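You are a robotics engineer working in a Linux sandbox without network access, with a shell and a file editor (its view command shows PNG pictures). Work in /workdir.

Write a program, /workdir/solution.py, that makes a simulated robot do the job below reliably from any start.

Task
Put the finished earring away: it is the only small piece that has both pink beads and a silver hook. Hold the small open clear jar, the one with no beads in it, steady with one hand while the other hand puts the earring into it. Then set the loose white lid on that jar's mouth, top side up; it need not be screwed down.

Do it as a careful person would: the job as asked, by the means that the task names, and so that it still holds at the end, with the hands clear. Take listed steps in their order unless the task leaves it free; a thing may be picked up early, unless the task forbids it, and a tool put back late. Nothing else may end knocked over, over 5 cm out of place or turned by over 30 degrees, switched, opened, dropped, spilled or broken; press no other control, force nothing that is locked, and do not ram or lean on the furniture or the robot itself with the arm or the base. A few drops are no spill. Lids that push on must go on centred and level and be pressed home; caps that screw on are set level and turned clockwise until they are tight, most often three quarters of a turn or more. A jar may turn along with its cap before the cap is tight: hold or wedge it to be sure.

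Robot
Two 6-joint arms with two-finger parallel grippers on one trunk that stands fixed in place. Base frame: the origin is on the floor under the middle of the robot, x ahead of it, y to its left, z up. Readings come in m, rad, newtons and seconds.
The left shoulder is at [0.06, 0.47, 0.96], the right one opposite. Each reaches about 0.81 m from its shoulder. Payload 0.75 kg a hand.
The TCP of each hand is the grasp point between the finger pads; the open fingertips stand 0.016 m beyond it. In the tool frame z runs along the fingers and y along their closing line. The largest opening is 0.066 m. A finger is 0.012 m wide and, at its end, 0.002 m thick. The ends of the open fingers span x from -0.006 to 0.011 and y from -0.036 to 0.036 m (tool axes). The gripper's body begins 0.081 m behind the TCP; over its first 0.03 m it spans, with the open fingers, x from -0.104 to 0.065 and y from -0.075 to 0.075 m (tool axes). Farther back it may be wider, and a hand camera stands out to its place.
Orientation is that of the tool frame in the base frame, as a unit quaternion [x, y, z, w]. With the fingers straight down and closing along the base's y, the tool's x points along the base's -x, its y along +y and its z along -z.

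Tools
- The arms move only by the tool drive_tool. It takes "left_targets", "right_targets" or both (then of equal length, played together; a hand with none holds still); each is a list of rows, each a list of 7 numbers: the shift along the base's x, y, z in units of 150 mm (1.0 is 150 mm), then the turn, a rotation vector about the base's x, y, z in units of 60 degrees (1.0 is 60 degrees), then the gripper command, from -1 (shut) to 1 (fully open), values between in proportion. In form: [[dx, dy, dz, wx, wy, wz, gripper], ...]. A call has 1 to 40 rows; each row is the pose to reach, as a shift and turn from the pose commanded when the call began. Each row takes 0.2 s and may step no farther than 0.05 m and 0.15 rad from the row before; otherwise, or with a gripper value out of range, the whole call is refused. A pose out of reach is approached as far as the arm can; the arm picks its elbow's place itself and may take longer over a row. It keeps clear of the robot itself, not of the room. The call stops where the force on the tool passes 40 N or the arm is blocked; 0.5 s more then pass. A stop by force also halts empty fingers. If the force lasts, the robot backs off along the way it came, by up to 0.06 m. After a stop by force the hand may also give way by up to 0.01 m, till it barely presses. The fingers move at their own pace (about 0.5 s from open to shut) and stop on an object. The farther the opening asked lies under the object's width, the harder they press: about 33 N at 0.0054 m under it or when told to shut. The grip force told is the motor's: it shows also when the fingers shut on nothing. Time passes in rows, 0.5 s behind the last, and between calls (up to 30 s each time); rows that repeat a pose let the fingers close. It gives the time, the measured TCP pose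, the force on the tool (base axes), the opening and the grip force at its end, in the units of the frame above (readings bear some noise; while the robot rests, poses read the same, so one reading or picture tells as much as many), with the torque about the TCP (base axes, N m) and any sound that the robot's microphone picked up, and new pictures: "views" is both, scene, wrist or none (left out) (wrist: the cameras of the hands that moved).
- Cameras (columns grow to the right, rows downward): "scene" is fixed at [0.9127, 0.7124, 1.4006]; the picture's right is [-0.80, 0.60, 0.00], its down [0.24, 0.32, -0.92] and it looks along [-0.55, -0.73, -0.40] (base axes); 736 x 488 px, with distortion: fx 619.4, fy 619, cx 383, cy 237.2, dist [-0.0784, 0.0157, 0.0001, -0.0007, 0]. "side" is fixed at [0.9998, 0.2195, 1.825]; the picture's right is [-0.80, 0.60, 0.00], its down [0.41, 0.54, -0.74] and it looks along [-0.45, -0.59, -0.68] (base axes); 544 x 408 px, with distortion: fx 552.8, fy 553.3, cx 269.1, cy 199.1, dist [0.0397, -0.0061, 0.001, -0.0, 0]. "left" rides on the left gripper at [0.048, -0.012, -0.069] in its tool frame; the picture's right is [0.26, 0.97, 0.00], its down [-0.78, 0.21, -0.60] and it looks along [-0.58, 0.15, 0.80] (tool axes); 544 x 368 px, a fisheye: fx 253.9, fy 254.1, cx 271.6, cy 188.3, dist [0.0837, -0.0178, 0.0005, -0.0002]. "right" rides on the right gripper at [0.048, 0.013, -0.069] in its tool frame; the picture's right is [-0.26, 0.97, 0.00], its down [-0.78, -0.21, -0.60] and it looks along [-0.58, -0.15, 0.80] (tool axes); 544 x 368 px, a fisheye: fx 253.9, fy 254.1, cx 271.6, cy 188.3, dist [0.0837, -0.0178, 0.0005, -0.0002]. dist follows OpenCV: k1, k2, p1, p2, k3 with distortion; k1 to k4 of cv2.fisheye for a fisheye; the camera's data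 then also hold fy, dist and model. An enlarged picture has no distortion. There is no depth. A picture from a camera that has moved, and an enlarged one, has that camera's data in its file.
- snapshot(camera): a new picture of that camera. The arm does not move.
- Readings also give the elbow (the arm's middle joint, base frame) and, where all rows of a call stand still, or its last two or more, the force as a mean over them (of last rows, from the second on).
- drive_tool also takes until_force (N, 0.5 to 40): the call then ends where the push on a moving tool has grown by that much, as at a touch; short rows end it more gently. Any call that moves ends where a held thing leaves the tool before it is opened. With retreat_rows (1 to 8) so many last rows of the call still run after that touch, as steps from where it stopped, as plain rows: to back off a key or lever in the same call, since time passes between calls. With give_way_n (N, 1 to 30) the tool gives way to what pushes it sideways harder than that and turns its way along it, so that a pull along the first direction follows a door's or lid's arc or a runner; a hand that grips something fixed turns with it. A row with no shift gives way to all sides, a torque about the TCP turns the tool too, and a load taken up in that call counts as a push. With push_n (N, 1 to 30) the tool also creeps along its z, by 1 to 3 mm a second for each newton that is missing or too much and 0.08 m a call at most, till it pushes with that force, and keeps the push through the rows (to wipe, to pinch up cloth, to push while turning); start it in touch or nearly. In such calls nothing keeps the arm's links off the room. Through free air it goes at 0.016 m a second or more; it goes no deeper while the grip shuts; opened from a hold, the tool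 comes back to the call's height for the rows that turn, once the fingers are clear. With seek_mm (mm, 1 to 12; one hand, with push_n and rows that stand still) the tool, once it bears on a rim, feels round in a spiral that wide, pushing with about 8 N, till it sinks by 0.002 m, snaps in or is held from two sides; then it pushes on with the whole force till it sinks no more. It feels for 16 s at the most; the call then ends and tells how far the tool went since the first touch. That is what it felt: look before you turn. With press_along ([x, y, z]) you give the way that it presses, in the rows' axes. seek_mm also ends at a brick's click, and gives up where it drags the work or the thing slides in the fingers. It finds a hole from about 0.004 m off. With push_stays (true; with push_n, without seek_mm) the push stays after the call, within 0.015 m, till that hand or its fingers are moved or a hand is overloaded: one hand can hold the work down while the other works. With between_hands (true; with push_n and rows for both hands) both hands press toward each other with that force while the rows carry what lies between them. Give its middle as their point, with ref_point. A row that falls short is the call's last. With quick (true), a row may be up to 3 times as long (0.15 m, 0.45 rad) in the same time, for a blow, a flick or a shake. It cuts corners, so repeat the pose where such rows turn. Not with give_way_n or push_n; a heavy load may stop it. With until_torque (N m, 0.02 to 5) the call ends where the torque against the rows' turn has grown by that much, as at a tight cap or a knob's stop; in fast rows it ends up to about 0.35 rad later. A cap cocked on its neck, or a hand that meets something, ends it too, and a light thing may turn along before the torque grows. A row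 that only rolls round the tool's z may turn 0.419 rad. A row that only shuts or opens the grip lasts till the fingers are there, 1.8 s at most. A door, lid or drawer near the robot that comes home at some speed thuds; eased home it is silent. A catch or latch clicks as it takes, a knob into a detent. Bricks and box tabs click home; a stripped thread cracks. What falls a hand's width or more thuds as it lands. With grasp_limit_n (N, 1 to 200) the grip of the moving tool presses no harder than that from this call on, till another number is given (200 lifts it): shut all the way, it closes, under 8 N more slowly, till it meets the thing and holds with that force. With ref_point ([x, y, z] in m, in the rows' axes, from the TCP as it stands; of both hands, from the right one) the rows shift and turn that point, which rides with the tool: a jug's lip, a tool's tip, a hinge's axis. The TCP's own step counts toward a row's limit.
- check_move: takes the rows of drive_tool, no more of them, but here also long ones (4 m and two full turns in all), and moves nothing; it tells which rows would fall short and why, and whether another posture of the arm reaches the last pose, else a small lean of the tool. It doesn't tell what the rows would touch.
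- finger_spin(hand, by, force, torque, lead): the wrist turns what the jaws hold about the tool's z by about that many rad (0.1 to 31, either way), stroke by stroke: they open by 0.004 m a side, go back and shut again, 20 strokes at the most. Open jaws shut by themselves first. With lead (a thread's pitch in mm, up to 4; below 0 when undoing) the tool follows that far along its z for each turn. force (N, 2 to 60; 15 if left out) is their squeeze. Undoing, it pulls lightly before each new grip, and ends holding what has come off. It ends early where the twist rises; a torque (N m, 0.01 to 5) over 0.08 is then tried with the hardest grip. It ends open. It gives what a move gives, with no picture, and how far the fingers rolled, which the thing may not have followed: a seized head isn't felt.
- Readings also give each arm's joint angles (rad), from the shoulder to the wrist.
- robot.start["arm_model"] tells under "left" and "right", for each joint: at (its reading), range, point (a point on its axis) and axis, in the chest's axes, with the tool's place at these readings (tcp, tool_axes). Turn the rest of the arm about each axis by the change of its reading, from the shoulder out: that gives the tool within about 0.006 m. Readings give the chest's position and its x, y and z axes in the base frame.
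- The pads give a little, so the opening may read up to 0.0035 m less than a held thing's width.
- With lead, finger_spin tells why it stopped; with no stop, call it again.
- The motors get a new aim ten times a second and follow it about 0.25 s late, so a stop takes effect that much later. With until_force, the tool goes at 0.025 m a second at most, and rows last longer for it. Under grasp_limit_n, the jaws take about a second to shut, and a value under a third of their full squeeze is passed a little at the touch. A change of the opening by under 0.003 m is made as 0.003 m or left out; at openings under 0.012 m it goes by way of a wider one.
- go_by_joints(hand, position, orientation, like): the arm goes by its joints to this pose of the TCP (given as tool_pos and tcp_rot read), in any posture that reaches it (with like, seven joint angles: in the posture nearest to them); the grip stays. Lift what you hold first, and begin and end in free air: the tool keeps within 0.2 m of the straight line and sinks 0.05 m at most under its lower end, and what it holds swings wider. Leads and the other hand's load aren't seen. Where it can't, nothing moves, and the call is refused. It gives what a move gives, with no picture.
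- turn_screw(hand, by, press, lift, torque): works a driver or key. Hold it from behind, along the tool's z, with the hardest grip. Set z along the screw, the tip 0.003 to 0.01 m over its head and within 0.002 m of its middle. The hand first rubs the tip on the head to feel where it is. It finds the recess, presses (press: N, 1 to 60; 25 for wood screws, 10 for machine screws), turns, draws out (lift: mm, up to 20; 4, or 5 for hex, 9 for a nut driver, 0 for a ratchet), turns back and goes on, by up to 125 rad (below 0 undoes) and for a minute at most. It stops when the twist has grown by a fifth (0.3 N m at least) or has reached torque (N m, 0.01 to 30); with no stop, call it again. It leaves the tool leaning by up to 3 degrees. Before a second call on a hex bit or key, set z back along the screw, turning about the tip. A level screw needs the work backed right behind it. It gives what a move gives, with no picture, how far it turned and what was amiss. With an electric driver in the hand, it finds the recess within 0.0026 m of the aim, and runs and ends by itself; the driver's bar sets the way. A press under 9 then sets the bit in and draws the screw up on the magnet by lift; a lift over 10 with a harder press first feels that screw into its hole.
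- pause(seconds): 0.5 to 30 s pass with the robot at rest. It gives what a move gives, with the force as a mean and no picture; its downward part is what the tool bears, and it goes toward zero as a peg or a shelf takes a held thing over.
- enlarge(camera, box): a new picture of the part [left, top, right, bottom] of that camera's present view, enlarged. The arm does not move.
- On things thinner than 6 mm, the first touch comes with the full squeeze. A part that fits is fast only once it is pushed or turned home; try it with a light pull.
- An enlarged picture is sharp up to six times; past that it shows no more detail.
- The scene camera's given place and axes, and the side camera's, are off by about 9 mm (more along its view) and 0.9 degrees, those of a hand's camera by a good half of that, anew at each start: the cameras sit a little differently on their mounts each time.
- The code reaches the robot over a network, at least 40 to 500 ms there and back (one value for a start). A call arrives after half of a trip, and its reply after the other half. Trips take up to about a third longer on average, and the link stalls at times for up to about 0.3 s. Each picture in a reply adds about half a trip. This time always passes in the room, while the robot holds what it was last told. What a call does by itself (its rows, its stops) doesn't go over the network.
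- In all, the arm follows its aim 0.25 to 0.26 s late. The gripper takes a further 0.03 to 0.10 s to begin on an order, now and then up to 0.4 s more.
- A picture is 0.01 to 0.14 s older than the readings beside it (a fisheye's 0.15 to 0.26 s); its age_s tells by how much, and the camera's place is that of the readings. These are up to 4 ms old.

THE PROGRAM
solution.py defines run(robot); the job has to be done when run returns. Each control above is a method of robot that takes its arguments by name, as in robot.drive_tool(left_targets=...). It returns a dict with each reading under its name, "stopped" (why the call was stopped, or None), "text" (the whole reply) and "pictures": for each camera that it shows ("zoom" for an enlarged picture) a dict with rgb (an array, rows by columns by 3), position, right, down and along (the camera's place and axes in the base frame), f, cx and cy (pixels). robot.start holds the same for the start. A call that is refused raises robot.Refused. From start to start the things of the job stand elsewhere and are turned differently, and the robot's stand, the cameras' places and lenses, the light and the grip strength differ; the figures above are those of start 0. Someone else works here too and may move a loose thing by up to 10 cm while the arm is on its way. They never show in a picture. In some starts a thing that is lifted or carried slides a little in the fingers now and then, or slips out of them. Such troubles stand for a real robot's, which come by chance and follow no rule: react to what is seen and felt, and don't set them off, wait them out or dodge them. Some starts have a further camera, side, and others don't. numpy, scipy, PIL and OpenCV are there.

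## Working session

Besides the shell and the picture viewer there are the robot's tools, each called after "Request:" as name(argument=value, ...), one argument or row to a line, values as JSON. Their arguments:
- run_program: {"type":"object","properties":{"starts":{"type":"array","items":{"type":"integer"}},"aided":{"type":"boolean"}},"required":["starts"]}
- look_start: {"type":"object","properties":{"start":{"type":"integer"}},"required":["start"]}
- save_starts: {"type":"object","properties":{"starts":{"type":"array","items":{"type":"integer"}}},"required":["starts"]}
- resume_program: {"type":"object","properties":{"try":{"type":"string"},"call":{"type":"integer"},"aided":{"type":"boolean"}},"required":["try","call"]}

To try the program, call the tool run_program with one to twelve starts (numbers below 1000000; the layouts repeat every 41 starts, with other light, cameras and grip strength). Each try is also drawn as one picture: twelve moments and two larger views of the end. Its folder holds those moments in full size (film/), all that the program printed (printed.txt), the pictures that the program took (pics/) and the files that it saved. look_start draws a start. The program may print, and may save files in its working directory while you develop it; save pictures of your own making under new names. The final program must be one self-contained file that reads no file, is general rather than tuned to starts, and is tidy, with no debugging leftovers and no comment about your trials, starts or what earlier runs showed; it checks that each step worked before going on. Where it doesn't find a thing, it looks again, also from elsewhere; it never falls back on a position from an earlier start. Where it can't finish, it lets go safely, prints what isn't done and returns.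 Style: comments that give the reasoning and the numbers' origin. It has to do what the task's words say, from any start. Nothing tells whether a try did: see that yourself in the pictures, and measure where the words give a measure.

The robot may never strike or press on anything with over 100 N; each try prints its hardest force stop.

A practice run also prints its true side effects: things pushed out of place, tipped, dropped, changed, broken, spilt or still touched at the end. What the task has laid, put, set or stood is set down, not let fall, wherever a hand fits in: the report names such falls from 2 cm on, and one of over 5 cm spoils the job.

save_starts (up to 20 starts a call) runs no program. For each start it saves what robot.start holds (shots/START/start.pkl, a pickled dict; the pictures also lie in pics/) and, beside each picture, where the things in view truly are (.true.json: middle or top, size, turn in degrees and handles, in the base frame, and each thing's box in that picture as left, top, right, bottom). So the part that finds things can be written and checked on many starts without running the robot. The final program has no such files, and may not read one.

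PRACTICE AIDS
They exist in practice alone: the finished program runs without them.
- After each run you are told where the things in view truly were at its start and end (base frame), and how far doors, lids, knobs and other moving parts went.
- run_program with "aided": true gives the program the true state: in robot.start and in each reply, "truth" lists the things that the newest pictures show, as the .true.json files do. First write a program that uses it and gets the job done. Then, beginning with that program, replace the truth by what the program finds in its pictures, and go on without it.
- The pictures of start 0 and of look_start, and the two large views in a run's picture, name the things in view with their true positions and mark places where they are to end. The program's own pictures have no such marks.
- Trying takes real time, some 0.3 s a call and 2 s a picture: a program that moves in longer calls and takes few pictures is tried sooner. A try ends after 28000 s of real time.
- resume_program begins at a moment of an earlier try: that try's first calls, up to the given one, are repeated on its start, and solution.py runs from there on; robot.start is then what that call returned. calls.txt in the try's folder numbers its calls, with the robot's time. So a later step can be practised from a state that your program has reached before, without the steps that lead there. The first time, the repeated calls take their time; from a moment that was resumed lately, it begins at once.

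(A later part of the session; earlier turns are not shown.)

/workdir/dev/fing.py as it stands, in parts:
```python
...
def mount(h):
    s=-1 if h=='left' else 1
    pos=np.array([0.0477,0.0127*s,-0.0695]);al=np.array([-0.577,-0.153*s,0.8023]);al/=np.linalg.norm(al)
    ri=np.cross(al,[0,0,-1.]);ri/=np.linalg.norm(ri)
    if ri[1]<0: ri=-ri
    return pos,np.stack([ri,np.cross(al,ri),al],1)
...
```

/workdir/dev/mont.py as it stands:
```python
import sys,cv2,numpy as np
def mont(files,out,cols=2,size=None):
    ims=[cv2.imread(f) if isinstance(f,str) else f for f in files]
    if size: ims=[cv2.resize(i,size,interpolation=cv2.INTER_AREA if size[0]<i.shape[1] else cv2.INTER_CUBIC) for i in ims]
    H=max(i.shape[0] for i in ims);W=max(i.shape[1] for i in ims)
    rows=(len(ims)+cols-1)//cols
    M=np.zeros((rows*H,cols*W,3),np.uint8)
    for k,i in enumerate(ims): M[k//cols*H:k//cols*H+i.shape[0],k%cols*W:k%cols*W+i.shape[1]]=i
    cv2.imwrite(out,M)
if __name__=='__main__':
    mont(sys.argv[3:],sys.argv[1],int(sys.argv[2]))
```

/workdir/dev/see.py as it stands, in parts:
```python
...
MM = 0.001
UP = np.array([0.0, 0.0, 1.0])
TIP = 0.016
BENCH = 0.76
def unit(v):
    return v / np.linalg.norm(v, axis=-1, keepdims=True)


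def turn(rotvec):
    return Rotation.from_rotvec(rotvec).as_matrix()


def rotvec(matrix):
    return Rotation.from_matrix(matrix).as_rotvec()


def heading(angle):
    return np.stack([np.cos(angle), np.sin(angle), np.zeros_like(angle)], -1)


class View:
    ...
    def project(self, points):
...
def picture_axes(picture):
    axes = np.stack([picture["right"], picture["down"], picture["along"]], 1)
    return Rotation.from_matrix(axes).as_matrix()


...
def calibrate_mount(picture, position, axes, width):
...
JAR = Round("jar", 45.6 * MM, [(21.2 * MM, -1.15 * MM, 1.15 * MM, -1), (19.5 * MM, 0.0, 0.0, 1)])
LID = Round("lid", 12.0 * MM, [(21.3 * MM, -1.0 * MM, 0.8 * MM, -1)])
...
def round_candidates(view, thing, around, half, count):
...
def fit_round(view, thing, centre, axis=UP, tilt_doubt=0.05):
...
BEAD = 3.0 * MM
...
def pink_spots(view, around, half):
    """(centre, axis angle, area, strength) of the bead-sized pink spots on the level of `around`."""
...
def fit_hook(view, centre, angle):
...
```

View /workdir/v/a.png

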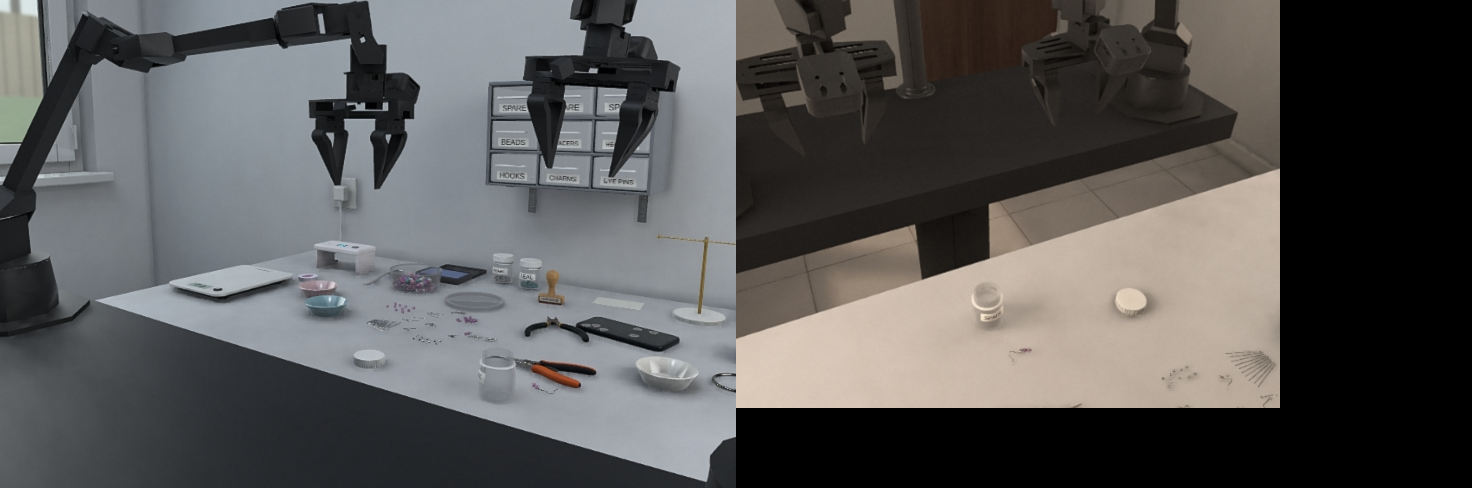

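```bash
cd /workdir && cat > dev/arm.py <<'E'
from see import *

DEG = np.pi / 180
SLACK = np.array([3.5, 21, 7, 3, 5, 3]) * 0.001
LIMITS = np.array([[-3.05, 0.153, 0.25, -3.05, 0.2, -3.05], [3.05, 3.19, 2.91, 3.05, 2.2, 3.05]])


class Trouble(Exception):
    pass


def about(axis, angle):
    c, s = np.cos(angle), np.sin(angle)
    i, j = (axis + 1) % 3, (axis + 2) % 3
    matrix = np.eye(3)
    matrix[i, i], matrix[i, j], matrix[j, i], matrix[j, j] = c, -s, s, c
    return matrix


def bearing(v):
    return np.arctan2(v[1], v[0])


def apart(a, b):
    return np.hypot(*(a - b)[:2])


def stance(facing, lean=0.0, sway=0.0):
    """Tool axes with the camera's side (+x) toward the azimuth `facing`; the hand leans to that side by `lean`."""
    return about(2, facing) @ about(0, sway) @ about(1, lean) @ np.diag([1.0, -1.0, -1.0])


def hand_points(width):
    """Points on the hand's outline, in the tool frame; the first 36 are the fingers'."""
    points = []
    for depth in np.linspace(0, 0.088, 9):
        points += [(x, side * (width / 2 + 2.2 * MM + 0.415 * min(depth, 0.06)), depth) for side in (1, -1)
                   for x in (-1.1 * MM - 0.42 * min(depth, 0.06), 8.5 * MM + 0.207 * depth)]
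    points += [(x, y, depth) for x in (-0.025, 0.04) for y in np.linspace(-0.075, 0.075, 7) for depth in (0.088, 0.115)]
    points += [(x, y, depth) for y in (-0.022, 0, 0.022) for x, depth in (
        (0.048, 0.08), (0.065, 0.09), (0.065, 0.12), (-0.055, 0.095), (-0.075, 0.104), (-0.093, 0.113), (-0.104, 0.133))]
    points += [(0.04 * np.cos(a), 0.04 * np.sin(a), depth) for a in np.arange(6) * np.pi / 3 for depth in (0.15, 0.19, 0.23)]
    return np.array(points) * [1, 1, -1] + [0, 0, TIP]


def clearance(points, posts):
    """Least distance from upright cylinders (middle of the top, radius) and from the robot's platform."""
    gaps = [np.hypot(np.maximum(0, points[:, 0] - 0.16), np.maximum(0, points[:, 2] - 0.87)).min()]
    for top, radius in posts:
        aside = np.linalg.norm(points[:, :2] - top[:2], axis=1) - radius
        gaps.append(np.hypot(np.maximum(0, aside), np.maximum(0, points[:, 2] - top[2])).min())
    return min(gaps)


class Arm:
    def __init__(self, robot, side):
        self.robot, self.side = robot, side
        model = robot.start["arm_model"][side]
        shoulder, elbow, wrist = (np.array(model["point"][k]) for k in (1, 3, 5))
        self.shoulder = shoulder + robot.start["chest position"]
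        self.upper, self.fore, self.hand = map(np.linalg.norm, (elbow - shoulder, wrist - elbow, model["tcp"] - wrist))
        self.read(robot.start)
        self.aim = self.position, self.axes
        self.lag = np.array([-SLACK, SLACK])
        self.opening = self.width
        self.lens = robot.start["pictures"][side]
        self.mount = calibrate_mount(self.lens, self.axes.T @ (self.lens["position"] - self.position), self.axes.T @ picture_axes(self.lens), self.width)

    def read(self, reply):
        self.reply = reply
        self.position = np.array(reply[self.side + "_tool_pos"])
        self.axes = Rotation.from_quat(reply[self.side + "_tcp_rot"]).as_matrix()
        self.width = reply[self.side + "_gripper_width"]
        self.q = self.joints(self.position, self.axes)

    def at(self, point):
        return self.position + self.axes @ point

    def joints(self, position, axes):
        wrist = position - self.hand * axes[:, 2] - self.shoulder
        span = np.linalg.norm(wrist)
        swing, rise = bearing(wrist), np.arcsin(wrist[2] / span)
        upper, fore = (np.arccos(np.clip((a * a + span * span - b * b) / (2 * a * span), -1, 1))
                       for a, b in ((self.upper, self.fore), (self.fore, self.upper)))
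        m = (about(2, swing) @ about(1, np.pi / 2 - rise + fore)).T @ axes
        return np.array([swing, rise + upper, upper + fore, bearing(m[:, 2]), np.arccos(np.clip(m[2, 2], -1, 1)), np.arctan2(m[2, 1], -m[2, 0])])

    def pose(self, q):
        upper, fore = (about(2, q[0]) @ about(1, np.pi / 2 - rise) for rise in (q[1], q[1] - q[2]))
        axes = fore @ about(2, q[3]) @ about(1, q[4]) @ about(2, q[5])
        return self.shoulder + self.upper * upper[:, 2] + self.fore * fore[:, 2] + self.hand * axes[:, 2], axes

    def margin(self, position, axes, rise=0.0):
        """How far the joints stay from their limits on the way up by `rise`."""
        q = np.array([self.joints(position + h * UP, axes) for h in np.linspace(0, rise, 3 if rise else 1)])
        if np.ptp(q, axis=0).max() > 1.2:
            return -1.0
        return min((q - LIMITS[0]).min(), (LIMITS[1] - q).min())

    def drive(self, poses, **options):
        path = [self.aim]
        for position, axes in poses:
            shift, twist = position - path[-1][0], rotvec(axes @ path[-1][1].T)
            count = int(max(np.linalg.norm(shift) / 0.045, np.linalg.norm(twist) / 0.14)) + 1
            path += [(position - k / count * shift, turn(-k / count * twist) @ axes) for k in range(count - 1, -1, -1)]
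        grip = float(np.clip(self.opening / 0.033 - 1, -1, 1))
        for first in range(1, len(path), 40):
            part = path[first:first + 40]
            rows = [[*map(float, (p - self.aim[0]) / 0.15), *map(float, rotvec(a @ self.aim[1].T) / (60 * DEG)), grip] for p, a in part]
            self.read(self.robot.drive_tool(**{self.side + "_targets": rows}, **options))
            self.aim = part[-1]
            short = [key for key in self.reply if "out of reach" in key]
            if self.reply["stopped"] or short:
                self.aim = self.pose(self.q + self.lag.mean(0))
                raise Trouble(f"the {self.side} hand was stopped: {self.reply['stopped'] or short[0]}")

    def follow(self, path, free=True):
        """path: joint positions."""
        start, before = self.q, self.q
        if (path[-1] < LIMITS[0] - 0.1).any() or (path[-1] > LIMITS[1]).any() or path[-1][2] < 0.1:
            raise Trouble(f"the {self.side} hand cannot reach {path[-1]}")
        way = np.zeros(6)
        aims = []
        for q in path:
            moving = np.abs(q - before) > 0.0008
            way = np.where(moving, np.sign(q - before), way)
            before = np.where(moving, q, before)
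            aims.append(q + self.lag.mean(0) + way * (self.lag[1] - self.lag[0]) / 2)
        aims += [aims[-1]] * 2 + ([path[-1] + self.lag.mean(0)] if free else [])
        self.drive([self.pose(q) for q in aims])
        if free:
            far = min(1.0, np.abs(path[-1] - start)[:3].max() / 0.1)
            miss = np.clip((0.6 + 0.4 * far) * (path[-1] - self.q), -0.03, 0.03) * np.abs(way)
            lag = self.lag + miss * np.where([way < 0, way > 0], 1, far)
            band = np.clip(lag[1] - lag[0], 1.4 * SLACK, 2.8 * SLACK)
            self.lag = np.clip(np.where(way > 0, [lag[1] - band, lag[1]], [lag[0], lag[0] + band]), -0.08, 0.08)

    def line(self, position, axes=None, step=0.02, free=True):
        axes = self.axes if axes is None else axes
        shift, twist = position - self.position, rotvec(axes @ self.axes.T)
        count = int(max(np.linalg.norm(shift) / step, np.linalg.norm(twist) / 0.1)) + 1
        parts = np.r_[np.arange(1, count), count - 0.3, count] / count
        self.follow([self.joints(self.position + s * shift, turn(s * twist) @ self.axes) for s in parts], free)

    def swing(self, position, axes):
        """By the joints, and never lower than on the straight way."""
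        goal = self.joints(position, axes)
        count = int(np.abs((goal - self.q) / [0.05, 0.06, 0.08, 0.12, 0.12, 0.12]).max()) + 1
        path = []
        for s in np.r_[np.arange(1, count), count - 0.3, count] / count:
            q = self.q + s * (goal - self.q)
            p, a = self.pose(q)
            dip = max(0, (1 - s) * self.position[2] + s * position[2] - p[2])
            q[:3] = self.joints(p + dip * UP, a)[:3]
            path.append(q)
        self.follow(path)

    def place(self, point, target, axes, within=1.2 * MM, tries=3, step=0.015):
        """Brings a point of the tool to the target."""
        for _ in range(tries):
            self.line(target - axes @ point, axes, step)
            if np.linalg.norm(self.at(point) - target) < within:
                break

    def touch_down(self, point, target, axes, stride=4 * MM):
        """Lowers the point, plumb over the target, until it is held up or has got there. True if it is held up."""
        height = self.at(point)[2]
        while height > target[2]:
            height -= stride
            before = self.at(point)[2]
            self.line(np.r_[target[:2], height] - axes @ point, axes, stride, free=False)
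            if before - self.at(point)[2] < 0.3 * stride and self.at(point)[2] - height > 3 * MM:
                self.rest(2 * MM)
                return True
        self.rest()
        return False

    def rest(self, lift=0.0):
        self.drive([self.pose(self.joints(self.position + lift * UP, self.axes) + self.lag.mean(0))] * 2)

    def grip(self, opening, force=None):
        self.opening = opening
        self.drive([self.aim] * 4, **({"grasp_limit_n": force} if force else {}))

    def view(self, picture=None):
        picture = picture or self.robot.snapshot(camera=self.side)["pictures"][self.side]
        return View(picture, self.at(self.mount[0]), self.axes @ self.mount[1])

    def close_view(self, point, radius):
        """An enlarged picture round a point."""
        wide = self.view(self.lens)
        size = np.array(wide.rgb.shape[1::-1])
        half = np.clip(radius / np.linalg.norm(point - wide.position) * wide.f[0], 40, 150)
        middle = np.clip(wide.project(point), half, size - half)
        box = [int(v) for v in np.r_[middle - half, middle + half]]
        return self.view(self.robot.enlarge(camera=self.side, box=box)["pictures"]["zoom"])
E
cat > dev/job.py <<'E'
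from arm import *

JAR_TOP = 58 * MM
TIPS = np.array([3.7 * MM, 0, TIP])
LOG = []


def note(*a):
    print(*[np.round(x * 1000, 1) if isinstance(x, np.ndarray) else round(float(x), 4) if isinstance(x, float) else x for x in a])


def on_level(view, point, height):
    return view.position + (point - view.position) * (height - view.position[2]) / (point - view.position)[2]


def find_rounds(view, thing, around, half, count=3):
    fits = [fit_round(view, thing, centre) for centre, _ in round_candidates(view, thing, around, half, count)]
    fits = [f for f in fits if abs(f[0][2] - around[2]) < 0.025]
    return sorted(fits, key=lambda f: -f[2])


def best(options):
    options = [o for o in options if np.isfinite(o[0])]
    if not options:
        raise Trouble("no pose in reach")
    return min(options, key=lambda o: o[0])[1:]


def shortfall(value, wanted, least):
    """A cost: 0 from the wanted value up, 1 at the least one, infinite below."""
    return np.inf if value < least else (max(0, wanted - value) / (wanted - least)) ** 2


class Job:
    def __init__(self, robot):
        self.robot = robot
        self.arms = [Arm(robot, "left"), Arm(robot, "right")]
        self.hints = {"jar": [], "lid": [], "earring": []}
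        self.place = {}
        for arm in self.arms:
            self.observe(arm.view(arm.lens))

    def nearest(self, point):
        return min(self.arms, key=lambda arm: apart(arm.shoulder, point))

    def other(self, arm):
        return self.arms[arm is self.arms[0]]

    def posts(self, *names):
        return [(np.r_[self.place[n][:2], BENCH + {"jar": JAR_TOP, "lid": LID.height}[n]], 23 * MM) for n in names if n in self.place]

    # ---- looking
    def observe(self, view):
        below = on_level(view, view.position + view.axes @ [0, -0.3, 1], BENCH)
        for thing, least in ((JAR, 0.42), (LID, 0.55)):
            fits = find_rounds(view, thing, below + thing.height * UP, 0.3, 4)
            note(' observe', thing.name, *[x for f in fits[:2] for x in (f[0], f[2])])
            self.hints[thing.name] += [(f[2], on_level(view, f[0], BENCH + thing.height)) for f in fits if f[2] > least]
        spots = pink_spots(view, below + BEAD * UP, 0.3)
        for centre, _, area, strength in spots:
            crowd = sum(apart(centre, s[0]) < 0.06 for s in spots)
            note(' observe pink', centre, area * 1e6, float(strength), crowd)
            self.hints["earring"].append((1 / crowd - abs(np.log(area / 42e-6)), centre))

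    def rise(self, arm, height=BENCH + 0.11):
        if arm.at(TIPS)[2] < height - 0.01:
            arm.line(arm.position + (height - arm.at(TIPS)[2]) * UP)

    def park(self, arm):
        outward = np.sign(arm.shoulder[1])
        position = arm.shoulder + [0.27, -0.08 * outward, 0.06]
        if np.linalg.norm(arm.position - position) > 0.05:
            self.rise(arm)
            arm.swing(position, stance(np.pi - 0.3 * outward))

    def travel(self, arm, position, axes):
        self.rise(arm, min(position[2] - TIP, BENCH + 0.11))
        arm.swing(position, axes)

    def surveys(self):
        for lean in (0, 20):
            for angle in (50, 10, -30, -65):
                for arm in self.arms[::-1]:
                    way = -np.sign(arm.shoulder[1]) * angle * DEG
                    yield arm, arm.shoulder + 0.42 * heading(way) + 0.04 * UP, stance(way + np.pi, lean * DEG)

    def hover(self, arm, point, distance=0.2):
        """Puts the point into the part of the camera's picture that the fingers leave free."""
        home = bearing(arm.shoulder - point)
        offset = arm.mount[0] + distance * unit(np.array([-0.2, 0, 1]))
        options = []
        for lean in range(0, 55, 5):
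            for aside in (0, 30, -30):
                axes = stance(home + aside * DEG, lean * DEG)
                position = point - axes @ offset
                position[2] = max(position[2], BENCH + 0.10)
                options.append((lean / 30 + abs(aside) / 90 + shortfall(arm.margin(position, axes), 0.2, 0.03), position, axes))
        self.park(self.other(arm))
        self.travel(arm, *best(options))

    def measure_round(self, arm, thing, guess, half=0.03):
        view = arm.close_view(guess, half + 0.02)
        fits = find_rounds(view, thing, guess, half + 0.03)
        note(' measure', arm.side, thing.name, *[x for f in fits[:1] for x in (f[0], f[1], f[2])], [round(float(f[2]), 2) for f in fits[1:]])
        if not fits or fits[0][2] < 0.4:
            raise Trouble(f"the {thing.name} is not where it was")
        self.place[thing.name] = fits[0][0]
        return fits[0][:2]

    def measure_earring(self, arm, guess, reach=0.04):
        view = arm.close_view(guess, reach + 0.01)
        fits = [(*fit_hook(view, centre, angle)[:4], centre) for centre, angle, _, _ in pink_spots(view, guess, reach)]
        fits.sort(key=lambda f: -f[0])
        note(' measure earring', *[x for f in fits[:2] for x in f])
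        if not fits or fits[0][0] < 0.7:
            raise Trouble("the earring is not where it was")
        _, direction, side, hinge, centre = fits[0]
        self.place["earring"] = centre
        return centre, direction, side

    def confirm(self, name, guess):
        arm = self.nearest(guess)
        self.hover(arm, guess)
        if name == "earring":
            return self.measure_earring(arm, np.r_[guess[:2], BENCH + BEAD])
        return self.measure_round(arm, {"jar": JAR, "lid": LID}[name], guess)

    def find(self, name):
        """Looks closely at the likeliest place; where that fails, surveys the bench from one pose after another."""
        if name in self.place:
            self.hints[name].append((9, self.place.pop(name)))
        surveys = self.surveys()
        while True:
            while self.hints[name]:
                _, guess = max(self.hints[name], key=lambda hint: hint[0])
                self.hints[name] = [hint for hint in self.hints[name] if apart(hint[1], guess) > 0.025]
                try:
                    return self.confirm(name, guess)
                except Trouble as trouble:
                    note(trouble)
                    self.observe(self.nearest(guess).view())
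                    self.hints[name] = [hint for hint in self.hints[name] if apart(hint[1], guess) > 0.025]
            arm, position, axes = next(surveys, (None,) * 3)
            if arm is None:
                raise Trouble(f"the {name} was not found")
            self.park(self.other(arm))
            arm.opening = 0.066
            self.travel(arm, position, axes)
            self.observe(arm.view())

    # ---- the earring
    def pick_earring(self):
        centre, direction, side = self.find("earring")
        arm = self.nearest(centre)
        outline = hand_points(0.018)
        options = []
        for flip in (0, 1):
            for lean in range(-20, 35, 5):
                for skew in (0, 12, -12, 24, -24):
                    for sway in (0, 10, -10):
                        tilt = lean * DEG * (1 if flip else -1)
                        axes = stance(direction + flip * np.pi + skew * DEG, tilt, sway * DEG)
                        point = TIPS + [np.clip(tilt / (25 * DEG), -1, 1) * 3.8 * MM, 0, 0]
                        position = centre - BEAD * UP - axes @ point
                        cost = ((25 - lean) / 40) ** 2 + 0.3 * flip + (skew / 20) ** 2 + (sway / 10) ** 2
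                        cost += shortfall(arm.margin(position, axes, 0.08), 0.2, 0.03)
                        cost += 3 * shortfall(clearance(position + outline @ axes.T, self.posts("jar", "lid")), 0.015, 0.002)
                        options.append((cost, axes, point, (flip, lean, skew, sway, round(cost, 2))))
        axes, point, plan = best(options)
        note('pick plan', plan)
        arm.opening = 0.018
        self.travel(arm, centre + 0.08 * UP - axes @ point, axes)
        planned = direction
        for height in (0.03, 0.008):
            centre, direction, side = self.measure_earring(arm, centre)
            arm.place(point, centre + height * UP, about(2, direction - planned) @ axes)
        for _ in range(4):
            centre, direction, side = self.measure_earring(arm, centre)
            grasp = about(2, direction - planned) @ axes
            if not arm.touch_down(point, centre - 0.025 * UP, grasp):
                raise Trouble("the bench was not felt")
            floor = arm.at(point)[2]
            centre, direction, side = self.measure_earring(arm, np.r_[centre[:2], floor + BEAD - 0.5 * MM])
            off = about(2, -direction) @ (centre - arm.at(point))
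            note(' floor', floor, off)
            if abs(off[0]) < 1.6 * MM and abs(off[1]) < 3.5 * MM:
                break
            arm.line(arm.position + 0.008 * UP)
            arm.place(point, centre + 0.005 * UP, grasp)
        arm.grip(0, 12)
        note(' width', arm.width)
        arm.line(arm.position + 0.045 * UP, step=0.01)
        if not 3 * MM < arm.width < 9 * MM:
            raise Trouble("the earring is not in the fingers")
        return arm, point, arm.axes.T @ heading(direction), side

    def hold_plan(self, holder, giver):
        jar = self.place["jar"]
        outline = hand_points(0.066)
        options = []
        for aside in range(-80, 85, 10):
            for lean in (50, 55, 60):
                axes = stance(bearing(holder.shoulder - jar) + aside * DEG, lean * DEG)
                position = np.r_[jar[:2], BENCH + 0.024] - axes @ (TIPS - [0, 0, 7 * MM])
                points = position + outline @ axes.T
                cost = ((lean - 55) / 10) ** 2 + (aside / 60) ** 2 + shortfall(holder.margin(position, axes, 0.07), 0.25, 0.03)
                cost += 2 * shortfall(clearance(points, self.posts("lid")), 0.025, 0.005)
                cost += 2 * shortfall(-axes[:2, 2] @ -unit((giver.shoulder - jar)[:2]), 0.5, -0.3)
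                options.append((cost, axes, (aside, lean, round(cost, 2))))
        axes, plan = best(options)
        note('hold plan', plan)
        return axes

    def hold_jar(self, holder, axes):
        point = TIPS - [0, 0, 7 * MM]
        back = -unit(axes[:, 2] * [1, 1, 0])
        ring = self.place["jar"]
        holder.opening = 0.066
        self.travel(holder, ring + 0.045 * UP + 0.025 * back - axes @ point, axes)
        ring, _ = self.measure_round(holder, JAR, ring)
        holder.place(point, ring + 0.015 * UP + 0.015 * back, axes)
        ring, _ = self.measure_round(holder, JAR, ring)
        holder.place(point, ring + (0.024 - JAR.height) * UP, axes)
        holder.close_view(ring, 0.06)
        holder.grip(0, 8)
        note(' held', holder.width)
        if not 0.040 < holder.width < 0.049:
            raise Trouble("the jar is not in the fingers")

    def insert(self, arm, holder, along, side):
        ring = self.place["jar"]
        other = holder.position + hand_points(0.046) @ holder.axes.T
        outline = hand_points(0.008)
        options = []
        for facing in range(0, 360, 10):
            for lean in range(-45, 50, 5):
                axes = stance(facing * DEG, lean * DEG)
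                position = ring + 0.004 * UP - axes @ TIPS
                steep = np.arcsin(-(axes @ along)[2])
                cost = (lean / 35) ** 2 + shortfall(arm.margin(position, axes, 0.05), 0.2, 0.03) + shortfall(steep, 45 * DEG, 10 * DEG)
                if np.isfinite(cost):
                    points = position + outline @ axes.T
                    gap = np.linalg.norm(points[16:, None] - other[None], axis=2).min()
                    cost += 2 * shortfall(gap, 0.04, 0.015) + shortfall(clearance(points, []), 0.03, 0.01)
                    options.append((cost, axes, (facing, lean, round(steep / DEG), round(gap, 3), round(cost, 2))))
        axes, plan = best(options)
        note('insert plan', plan)
        point = TIPS
        toward = unit((arm.shoulder - ring) * [1, 1, 0])
        self.travel(arm, ring + 0.06 * UP + 0.04 * toward - axes @ point, axes)
        arm.place(point, ring + 0.06 * UP, axes)
        ring, _ = self.measure_round(arm, JAR, ring)
        holder.view()
        arm.place(point, ring + 0.05 * UP, axes)
        arm.place(point, ring + 0.03 * UP, axes)
        ring, _ = self.measure_round(arm, JAR, ring)
        holder.view()
        arm.place(point, ring + 0.004 * UP, axes, step=0.008)
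        holder.view()
        arm.close_view(ring, 0.05)
        arm.grip(0.011)
        arm.line(arm.position + 0.06 * UP)
        holder.view()
        arm.close_view(ring, 0.05)

    def release_jar(self, holder):
        holder.grip(0.066)
        back = -unit(holder.axes[:, 2] * [1, 1, 0])
        holder.line(holder.position + 0.07 * UP + 0.03 * back)

    # ---- the lid
    def lid_plan(self, arm):
        lid, ring = self.place["lid"], self.place["jar"]
        options = []
        for lean in range(10, 50, 5):
            picks, sets = [], []
            for facing in range(0, 360, 10):
                axes = stance(facing * DEG, lean * DEG)
                position = lid - 0.006 * UP - axes @ TIPS
                picks.append((shortfall(arm.margin(position, axes, 0.08), 0.3, 0.03) + 0.1 * np.abs(arm.joints(position, axes)[3:] - [0, 1, 0]).sum()
                              + 3 * shortfall(clearance(position + hand_points(0.06) @ axes.T, self.posts("jar")), 0.02, 0.004), facing))
                position = ring + 0.008 * UP - axes @ TIPS
                sets.append((shortfall(arm.margin(position, axes, 0.04), 0.3, 0.03) + 0.1 * np.abs(arm.joints(position, axes)[3:] - [0, 1, 0]).sum(), facing))
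            options.append((min(picks)[0] + min(sets)[0] + ((lean - 25) / 25) ** 2, lean, min(picks)[1], min(sets)[1]))
        plan = best(options)
        note('lid plan', plan)
        return np.array(plan) * DEG

    def pick_lid(self, arm, axes):
        point = TIPS + [4.8 * MM, 0, 0]
        forward = -axes[:, 0] * [1, 1, 0]
        lid = self.place["lid"]
        arm.opening = 0.06
        self.travel(arm, lid + 0.07 * UP - axes @ point, axes)
        for height in (0.02, -0.009):
            lid, _ = self.measure_round(arm, LID, lid)
            arm.place(point, lid + height * UP + 0.002 * unit(forward), axes)
        arm.close_view(lid, 0.045)
        arm.grip(0, 12)
        note(' lid width', arm.width)
        arm.line(arm.position + 0.015 * UP, step=0.008)
        if not 0.040 < arm.width < 0.049:
            raise Trouble("the lid is not in the fingers")
        lid, axis = self.measure_round(arm, LID, lid + 0.015 * UP)
        note(' in hand', arm.axes.T @ (lid - arm.position), arm.axes.T @ axis)
        return arm.axes.T @ (lid - arm.position)

    def set_lid(self, arm, top, axes):
        ring = self.place["jar"]
        back = unit(axes[:, 0] * [1, 1, 0])
        self.travel(arm, ring + 0.045 * UP + 0.03 * back - axes @ top, axes)
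        for height, behind in ((0.032, 0.015), (0.029, 0.0), (0.029, 0.0)):
            ring, axis = self.measure_round(arm, JAR, ring)
            arm.place(top, ring + height * UP + behind * back, axes, 0.7 * MM, 5)
            note(' off', arm.at(top) - ring)
        held = arm.touch_down(top, ring + 0.005 * UP, axes, 3 * MM)
        note(' down', held, arm.at(top) - ring)
        arm.close_view(ring, 0.05)
        arm.grip(0.06)
        arm.line(arm.position + 0.04 * UP)
        arm.close_view(ring, 0.05)


def run(robot):
    job = Job(robot)
    job.find("jar")
    job.find("lid")
    arm, point, along, side = job.pick_earring()
    holder = job.other(arm)
    axes = job.hold_plan(holder, arm)
    away = unit((arm.shoulder - job.place["jar"]) * [1, 1, 0])
    job.travel(arm, np.r_[(job.place["jar"] + 0.2 * away)[:2], BENCH + 0.12], arm.axes)
    job.hold_jar(holder, axes)
    job.insert(arm, holder, along, side)
    job.park(arm)
    job.release_jar(holder)
    job.find("lid")
    arm = job.nearest(job.place["lid"])
    lean, pick, put = job.lid_plan(arm)
    top = job.pick_lid(arm, stance(pick, lean))
    job.set_lid(arm, top, stance(put, lean))
    job.park(arm)
E
cat > solution.py <<'E'
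import sys; sys.path.insert(0,'/workdir/dev')
from job import *
np.set_printoptions(suppress=True,linewidth=200)
E
```

```text
(no output)
```

Request:
run_program(
  starts=[38],
)

```text
start 38: the program crashed; ended at 153 s after 83 calls; force stops 0; side effects: jar spare/cap is still touched; picture: runs/012_start38/film.png
truly, at the start (base frame, m): spare bead jar middle [0.352, -0.016, 0.789], turned -150.0 degrees; bead earring middle [0.335, -0.132, 0.761], turned 91.0 degrees; jar lid middle [0.43, 0.07, 0.766], turned -90.0 degrees; bead drop middle [0.351, -0.129, 0.763], turned to -60.6 degrees (shut -125.0, open 125.0); round-nose pliers handle middle [0.532, -0.155, 0.766], turned to -0.0 degrees (shut 0.0, open 15.0); round-nose pliers middle [0.557, -0.151, 0.766], turned -90.0 degrees; ear hook middle [0.605, 0.026, 0.761], turned -29.0 degrees; ear hook middle [0.633, 0.087, 0.761], turned -151.0 degrees; bead link middle [0.622, 0.013, 0.763], turned 66.0 degrees; ear hook middle [0.621, 0.0, 0.761], turned -5.0 degrees; sorting dish middle [0.58, 0.28, 0.772], turned -90.0 degrees; ear hook middle [0.62, -0.005, 0.761], turned -92.0 degrees; sorting dish middle [0.6, -0.3, 0.772], turned -90.0 degrees; ear hook middle [0.621, -0.03, 0.761], turned 9.0 degrees; ear hook middle [0.62, -0.031, 0.761], turned -166.0 degrees; bead link middle [0.678, 0.059, 0.763], turned 145.0 degrees
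truly, at the end (base frame, m): spare bead jar middle [0.352, -0.015, 0.789], turned -150.0 degrees; bead earring middle [0.349, -0.014, 0.765], turned -78.0 degrees; jar lid middle [0.33, 0.003, 0.86], turned -100.0 degrees; bead drop middle [0.34, -0.014, 0.767], turned to -120.4 degrees (shut -125.0, open 125.0); spacer bead middle [0.555, 0.032, 0.762], turned -20.0 degrees; spacer bead middle [0.551, 0.053, 0.762], turned -39.0 degrees; spacer bead middle [0.554, 0.044, 0.762], turned -131.0 degrees; spacer bead middle [0.554, 0.063, 0.762], turned 156.0 degrees; spacer bead middle [0.563, 0.039, 0.762], turned -146.0 degrees; spacer bead middle [0.563, 0.053, 0.762], turned 95.0 degrees; spacer bead middle [0.568, 0.032, 0.762], turned 55.0 degrees; spacer bead middle [0.567, 0.065, 0.762], turned -88.0 degrees; round-nose pliers handle middle [0.532, -0.155, 0.766], turned to -0.0 degrees (shut 0.0, open 15.0); ear hook middle [0.605, 0.026, 0.761], turned -29.0 degrees; round-nose pliers middle [0.557, -0.151, 0.766], turned -90.0 degrees; ear hook middle [0.621, 0.0, 0.761], turned -5.0 degrees
truly, parts that move: bead drop turns from -125 (shut) to 125 (open) degrees: -60.6 at the start, -120.4 to -11.3 on the way, -120.4 at the end; round-nose pliers handle turns from 0 (shut) to 15 (open) degrees: -0 at the start, -0 to -0 on the way, -0 at the end; kitchen scale tare button slides from 0 (shut) to 2 (open) mm: -0 at the start, -0 to -0 on the way, -0 at the end
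 observe jar [360.4  -1.8 789.3] 0.5752 [579.9 276.4 815.9] 0.3028
 observe lid [431.3  87.5 781.2] 0.9889
 observe pink [691.9  57.8 763. ] 152.0 0.0979 1
 observe jar [360.9 -14.  808.6] 0.5113 [ 551.3 -284.6  824.9] 0.3559
 observe lid
 observe pink [ 361.4 -125.6  763. ] 31.0 0.0964 1
 measure left jar [359.4  -3.8 802.6] [ 13.3 -35.  999.3] 0.8556 [0.25]
 measure left lid [433.2  84.4 772. ] [-10.3 114.4 993.4] 0.9556 [0.17]
 measure earring 0.93389285 2.6408 -1 -1.0472 [ 354.8 -124.6  763. ]
pick plan (0, 25, 0, 0, 0.0)
 measure earring 0.9331926 2.5674 -1 -1.117 [ 353.1 -128.   763. ]
 measure earring 0.9396956 2.5769 -1 -1.117 [ 350.6 -127.1  763. ]
 measure earring 0.9320381 2.5624 -1 -1.117 [ 350.  -126.5  763. ]
 measure earring 0.9288396 2.5525 -1 -1.117 [ 348.7 -126.8  759.5]
 floor 0.757 [1.2 1.7 2.5]
 width 0.0051
hold plan (-20, 55, np.float64(0.13))
 measure left jar [346.3 -19.9 803. ] [  3.3  -9.8 999.9] 0.7044 [0.24, 0.19]
 measure left jar [349.2 -21.2 803.6] [  -5.    -4.6 1000. ] 0.6745 [0.38, 0.2]
 held 0.0441
insert plan (280, 40, 65, np.float64(0.04), np.float64(1.31))
 measure right jar [349.3 -15.8 803.7] [-21.7  18.  999.6] 0.8113 [0.32, 0.16]
 measure right jar [348.3 -15.2 803.9] [-20.4  13.7 999.7] 0.7451 [0.43, 0.2]
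 measure left lid [432.9  83.7 772.6] [-29.4  83.5 996.1] 0.9222 [0.21]
lid plan (20, 130, 120)
 measure left lid [430.5  80.  769.3] [ 28.5 -47.3 998.5] 0.8222 [0.23]
 measure left lid [430.6  77.6 768.4] [ 19.4 -49.8 998.6] 0.8667 [0.2, 0.19]
 lid width 0.0441
 measure left lid [434.2  75.7 771.4] [-39.7 -54.6 997.7] 0.5187 [0.38, 0.21]
 in hand [ 9.5  1.  18.3] [-359.6  -65.8 -930.8]
 measure left jar [357.8  -6.4 796.8] [-14.5 -67.7 997.6] 0.3522 [0.3, 0.15]
Traceback (most recent call last):
  File "/workdir/dev/job.py", line 341, in run
    job.set_lid(arm, top, stance(put, lean))
    ~~~~~~~~~~~^^^^^^^^^^^^^^^^^^^^^^^^^^^^^
  File "/workdir/dev/job.py", line 313, in set_lid
    ring, axis = self.measure_round(arm, JAR, ring)
                 ~~~~~~~~~~~~~~~~~~^^^^^^^^^^^^^^^^
  File "/workdir/dev/job.py", line 106, in measure_round
    raise Trouble(f"the {thing.name} is not where it was")
arm.Trouble: the jar is not where it was
```

```bash
cd /workdir && cat > dev/pics.py <<'E'
import sys,glob,cv2,numpy as np,os
from mont import mont
d=glob.glob(f'runs/{sys.argv[1]}*')[0]
fs=sorted(glob.glob(d+'/pics/*.png'))
sel=eval('fs['+sys.argv[2]+']') if ':' in sys.argv[2] else [f for f in fs if int(os.path.basename(f)[:3]) in eval(sys.argv[2]+',')]
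S=int(sys.argv[4]) if len(sys.argv)>4 else 400
ims=[]
for f in sel:
    i=cv2.imread(f);k=S/max(i.shape[:2]);i=cv2.resize(i,None,fx=k,fy=k,interpolation=cv2.INTER_AREA)
    cv2.putText(i,os.path.basename(f)[:-4],(4,14),0,0.5,(0,0,255),1);ims.append(i)
mont(ims,'v/a.png',int(sys.argv[3]) if len(sys.argv)>3 else 4)
E
python dev/pics.py 012 -16:
```

```text
(no output)
```

View /workdir/v/a.png

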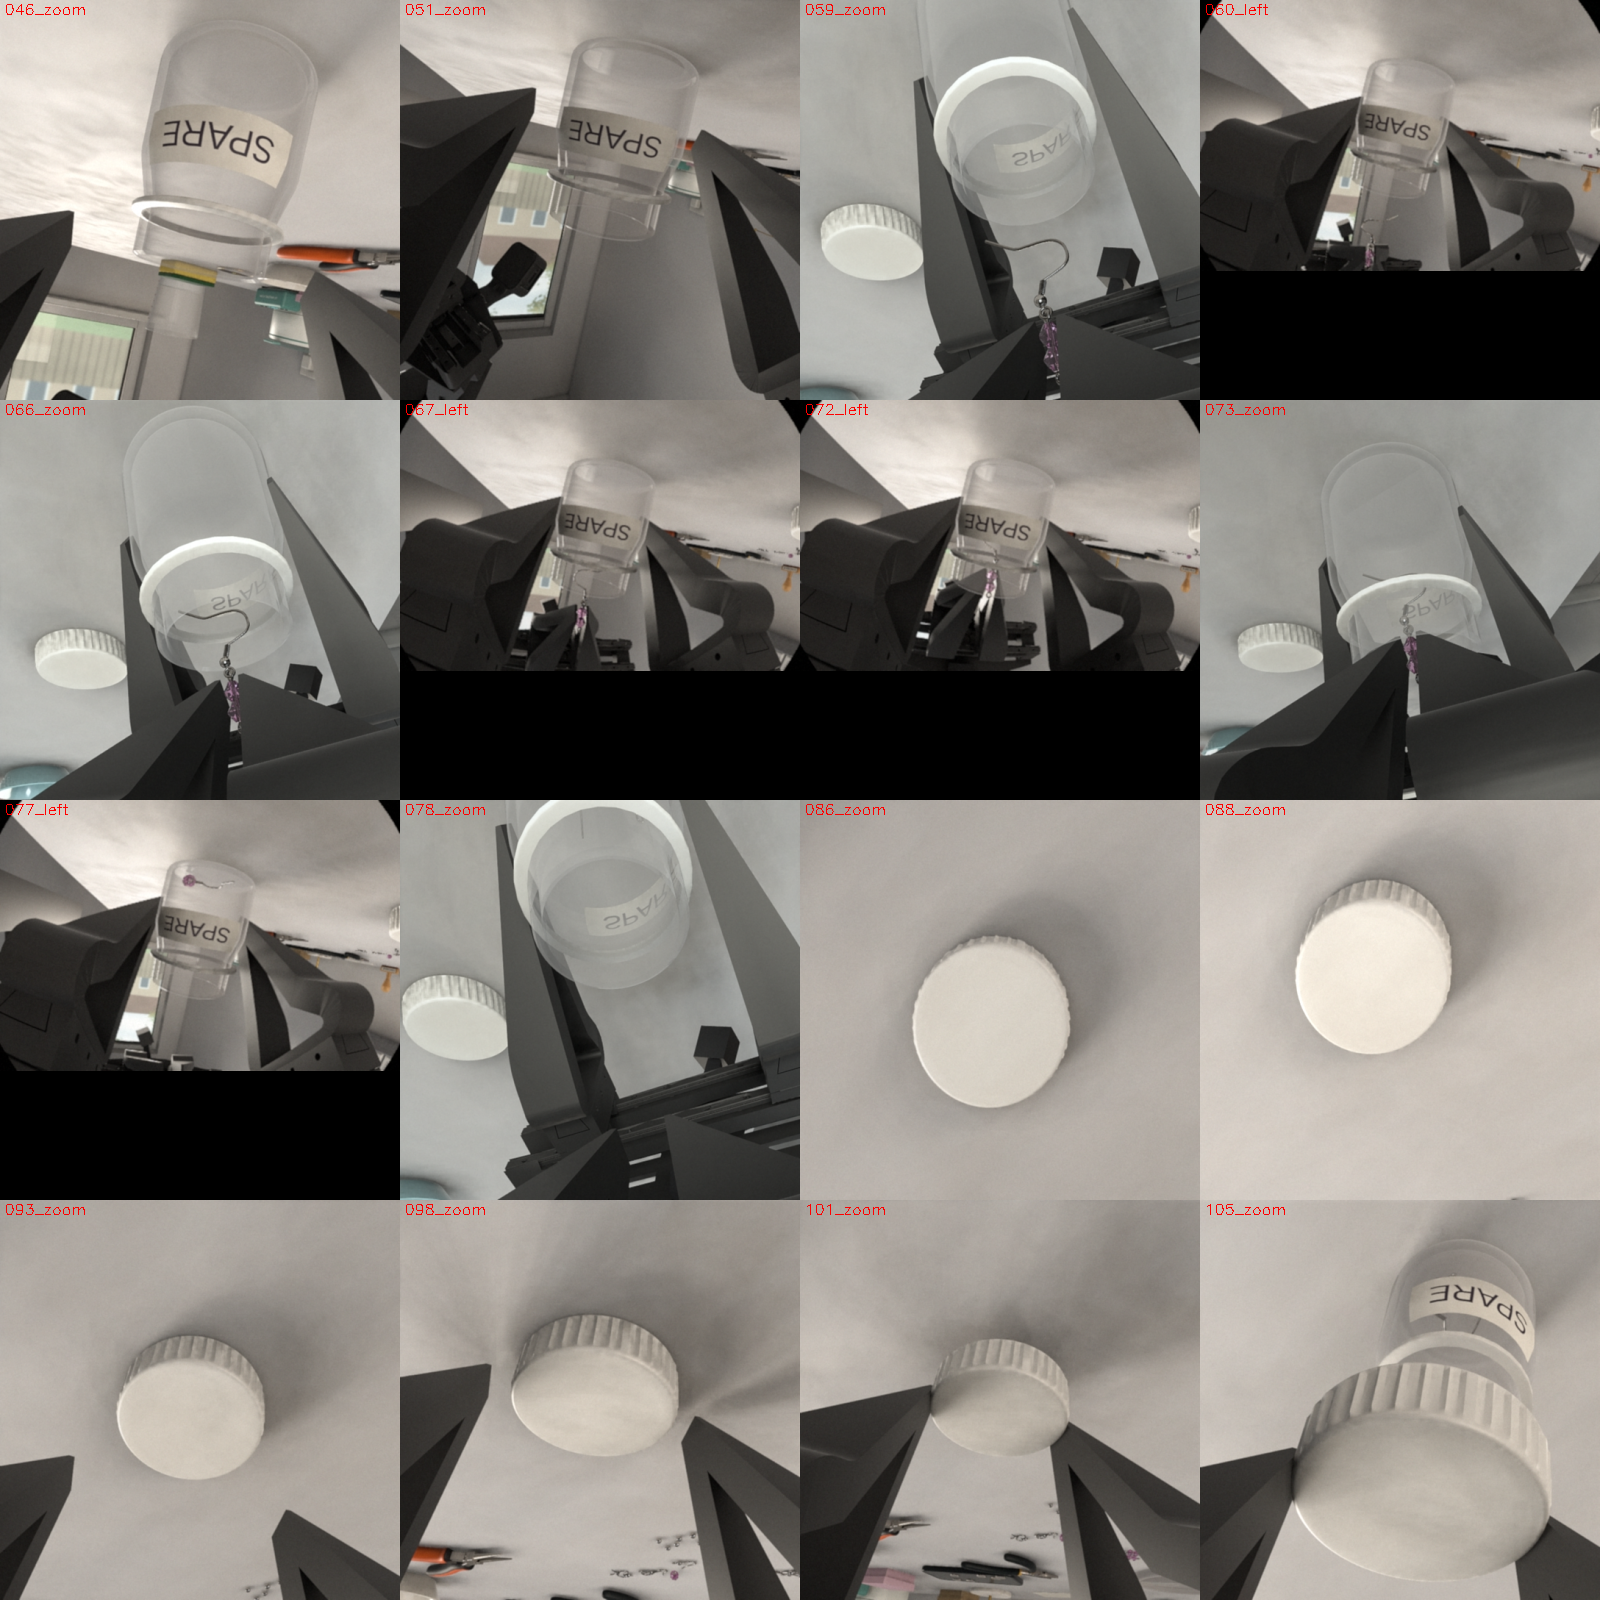

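```bash
cd /workdir && cat > solution.py <<'E'
import sys; sys.path.insert(0,'/workdir/dev')
import job, arm, pickle, inspect, numpy as np
np.set_printoptions(suppress=True,linewidth=200)
REC=[]
_view=arm.Arm.view
def view(self,picture=None):
    v=_view(self,picture)
    st=[f.function for f in inspect.stack()[1:5]]
    if picture is not self.lens or st[0]!='close_view':
        REC.append(dict(picture=v.picture,position=v.position,axes=v.axes,tool=(self.position,self.axes),width=self.width,side=self.side,stack=st,place=dict(J.place) if J else {}))
    return v
arm.Arm.view=view
J=None
_init=job.Job.__init__
def init(self,robot):
    global J
    _init(self,robot);J=self
job.Job.__init__=init
def run(robot):
    try: job.run(robot)
    finally: pickle.dump(REC,open('rec.pkl','wb'))
E
python - <<'E'
s=open('/workdir/dev/job.py').read()
a=s.index("    def set_lid");b=s.index("def run(")
s=s[:a]+'''    def set_lid(self, arm, top, axes):
        ring = self.place["jar"]
        self.travel(arm, ring + 0.06 * UP - axes @ top, axes)
        for height in (0.05, 0.035, 0.03):
            arm.close_view(ring + 0.01 * UP, 0.05)
            arm.place(top, ring + height * UP, axes, 0.7 * MM, 5)
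        arm.close_view(ring + 0.01 * UP, 0.05)
        raise Trouble("end")


'''+s[b:]
s=s.replace('''        lid, axis = self.measure_round(arm, LID, lid + 0.015 * UP)
        note(' in hand', arm.axes.T @ (lid - arm.position), arm.axes.T @ axis)
        return arm.axes.T @ (lid - arm.position)''','''        arm.close_view(lid + 0.015 * UP, 0.04)
        return top''').replace('''        arm.close_view(lid, 0.045)
''','''        arm.close_view(lid, 0.045)
        top = arm.axes.T @ (lid - arm.position) * [1, 0, 1]
''').replace('''    job.find("lid")
    arm = job.nearest(job.place["lid"])''','''    job.hover(holder, job.place["jar"])
    job.measure_round(holder, JAR, job.place["jar"])
    job.find("lid")
    arm = job.nearest(job.place["lid"])''')
open('/workdir/dev/job.py','w').write(s)
E
```

```text
(no output)
```

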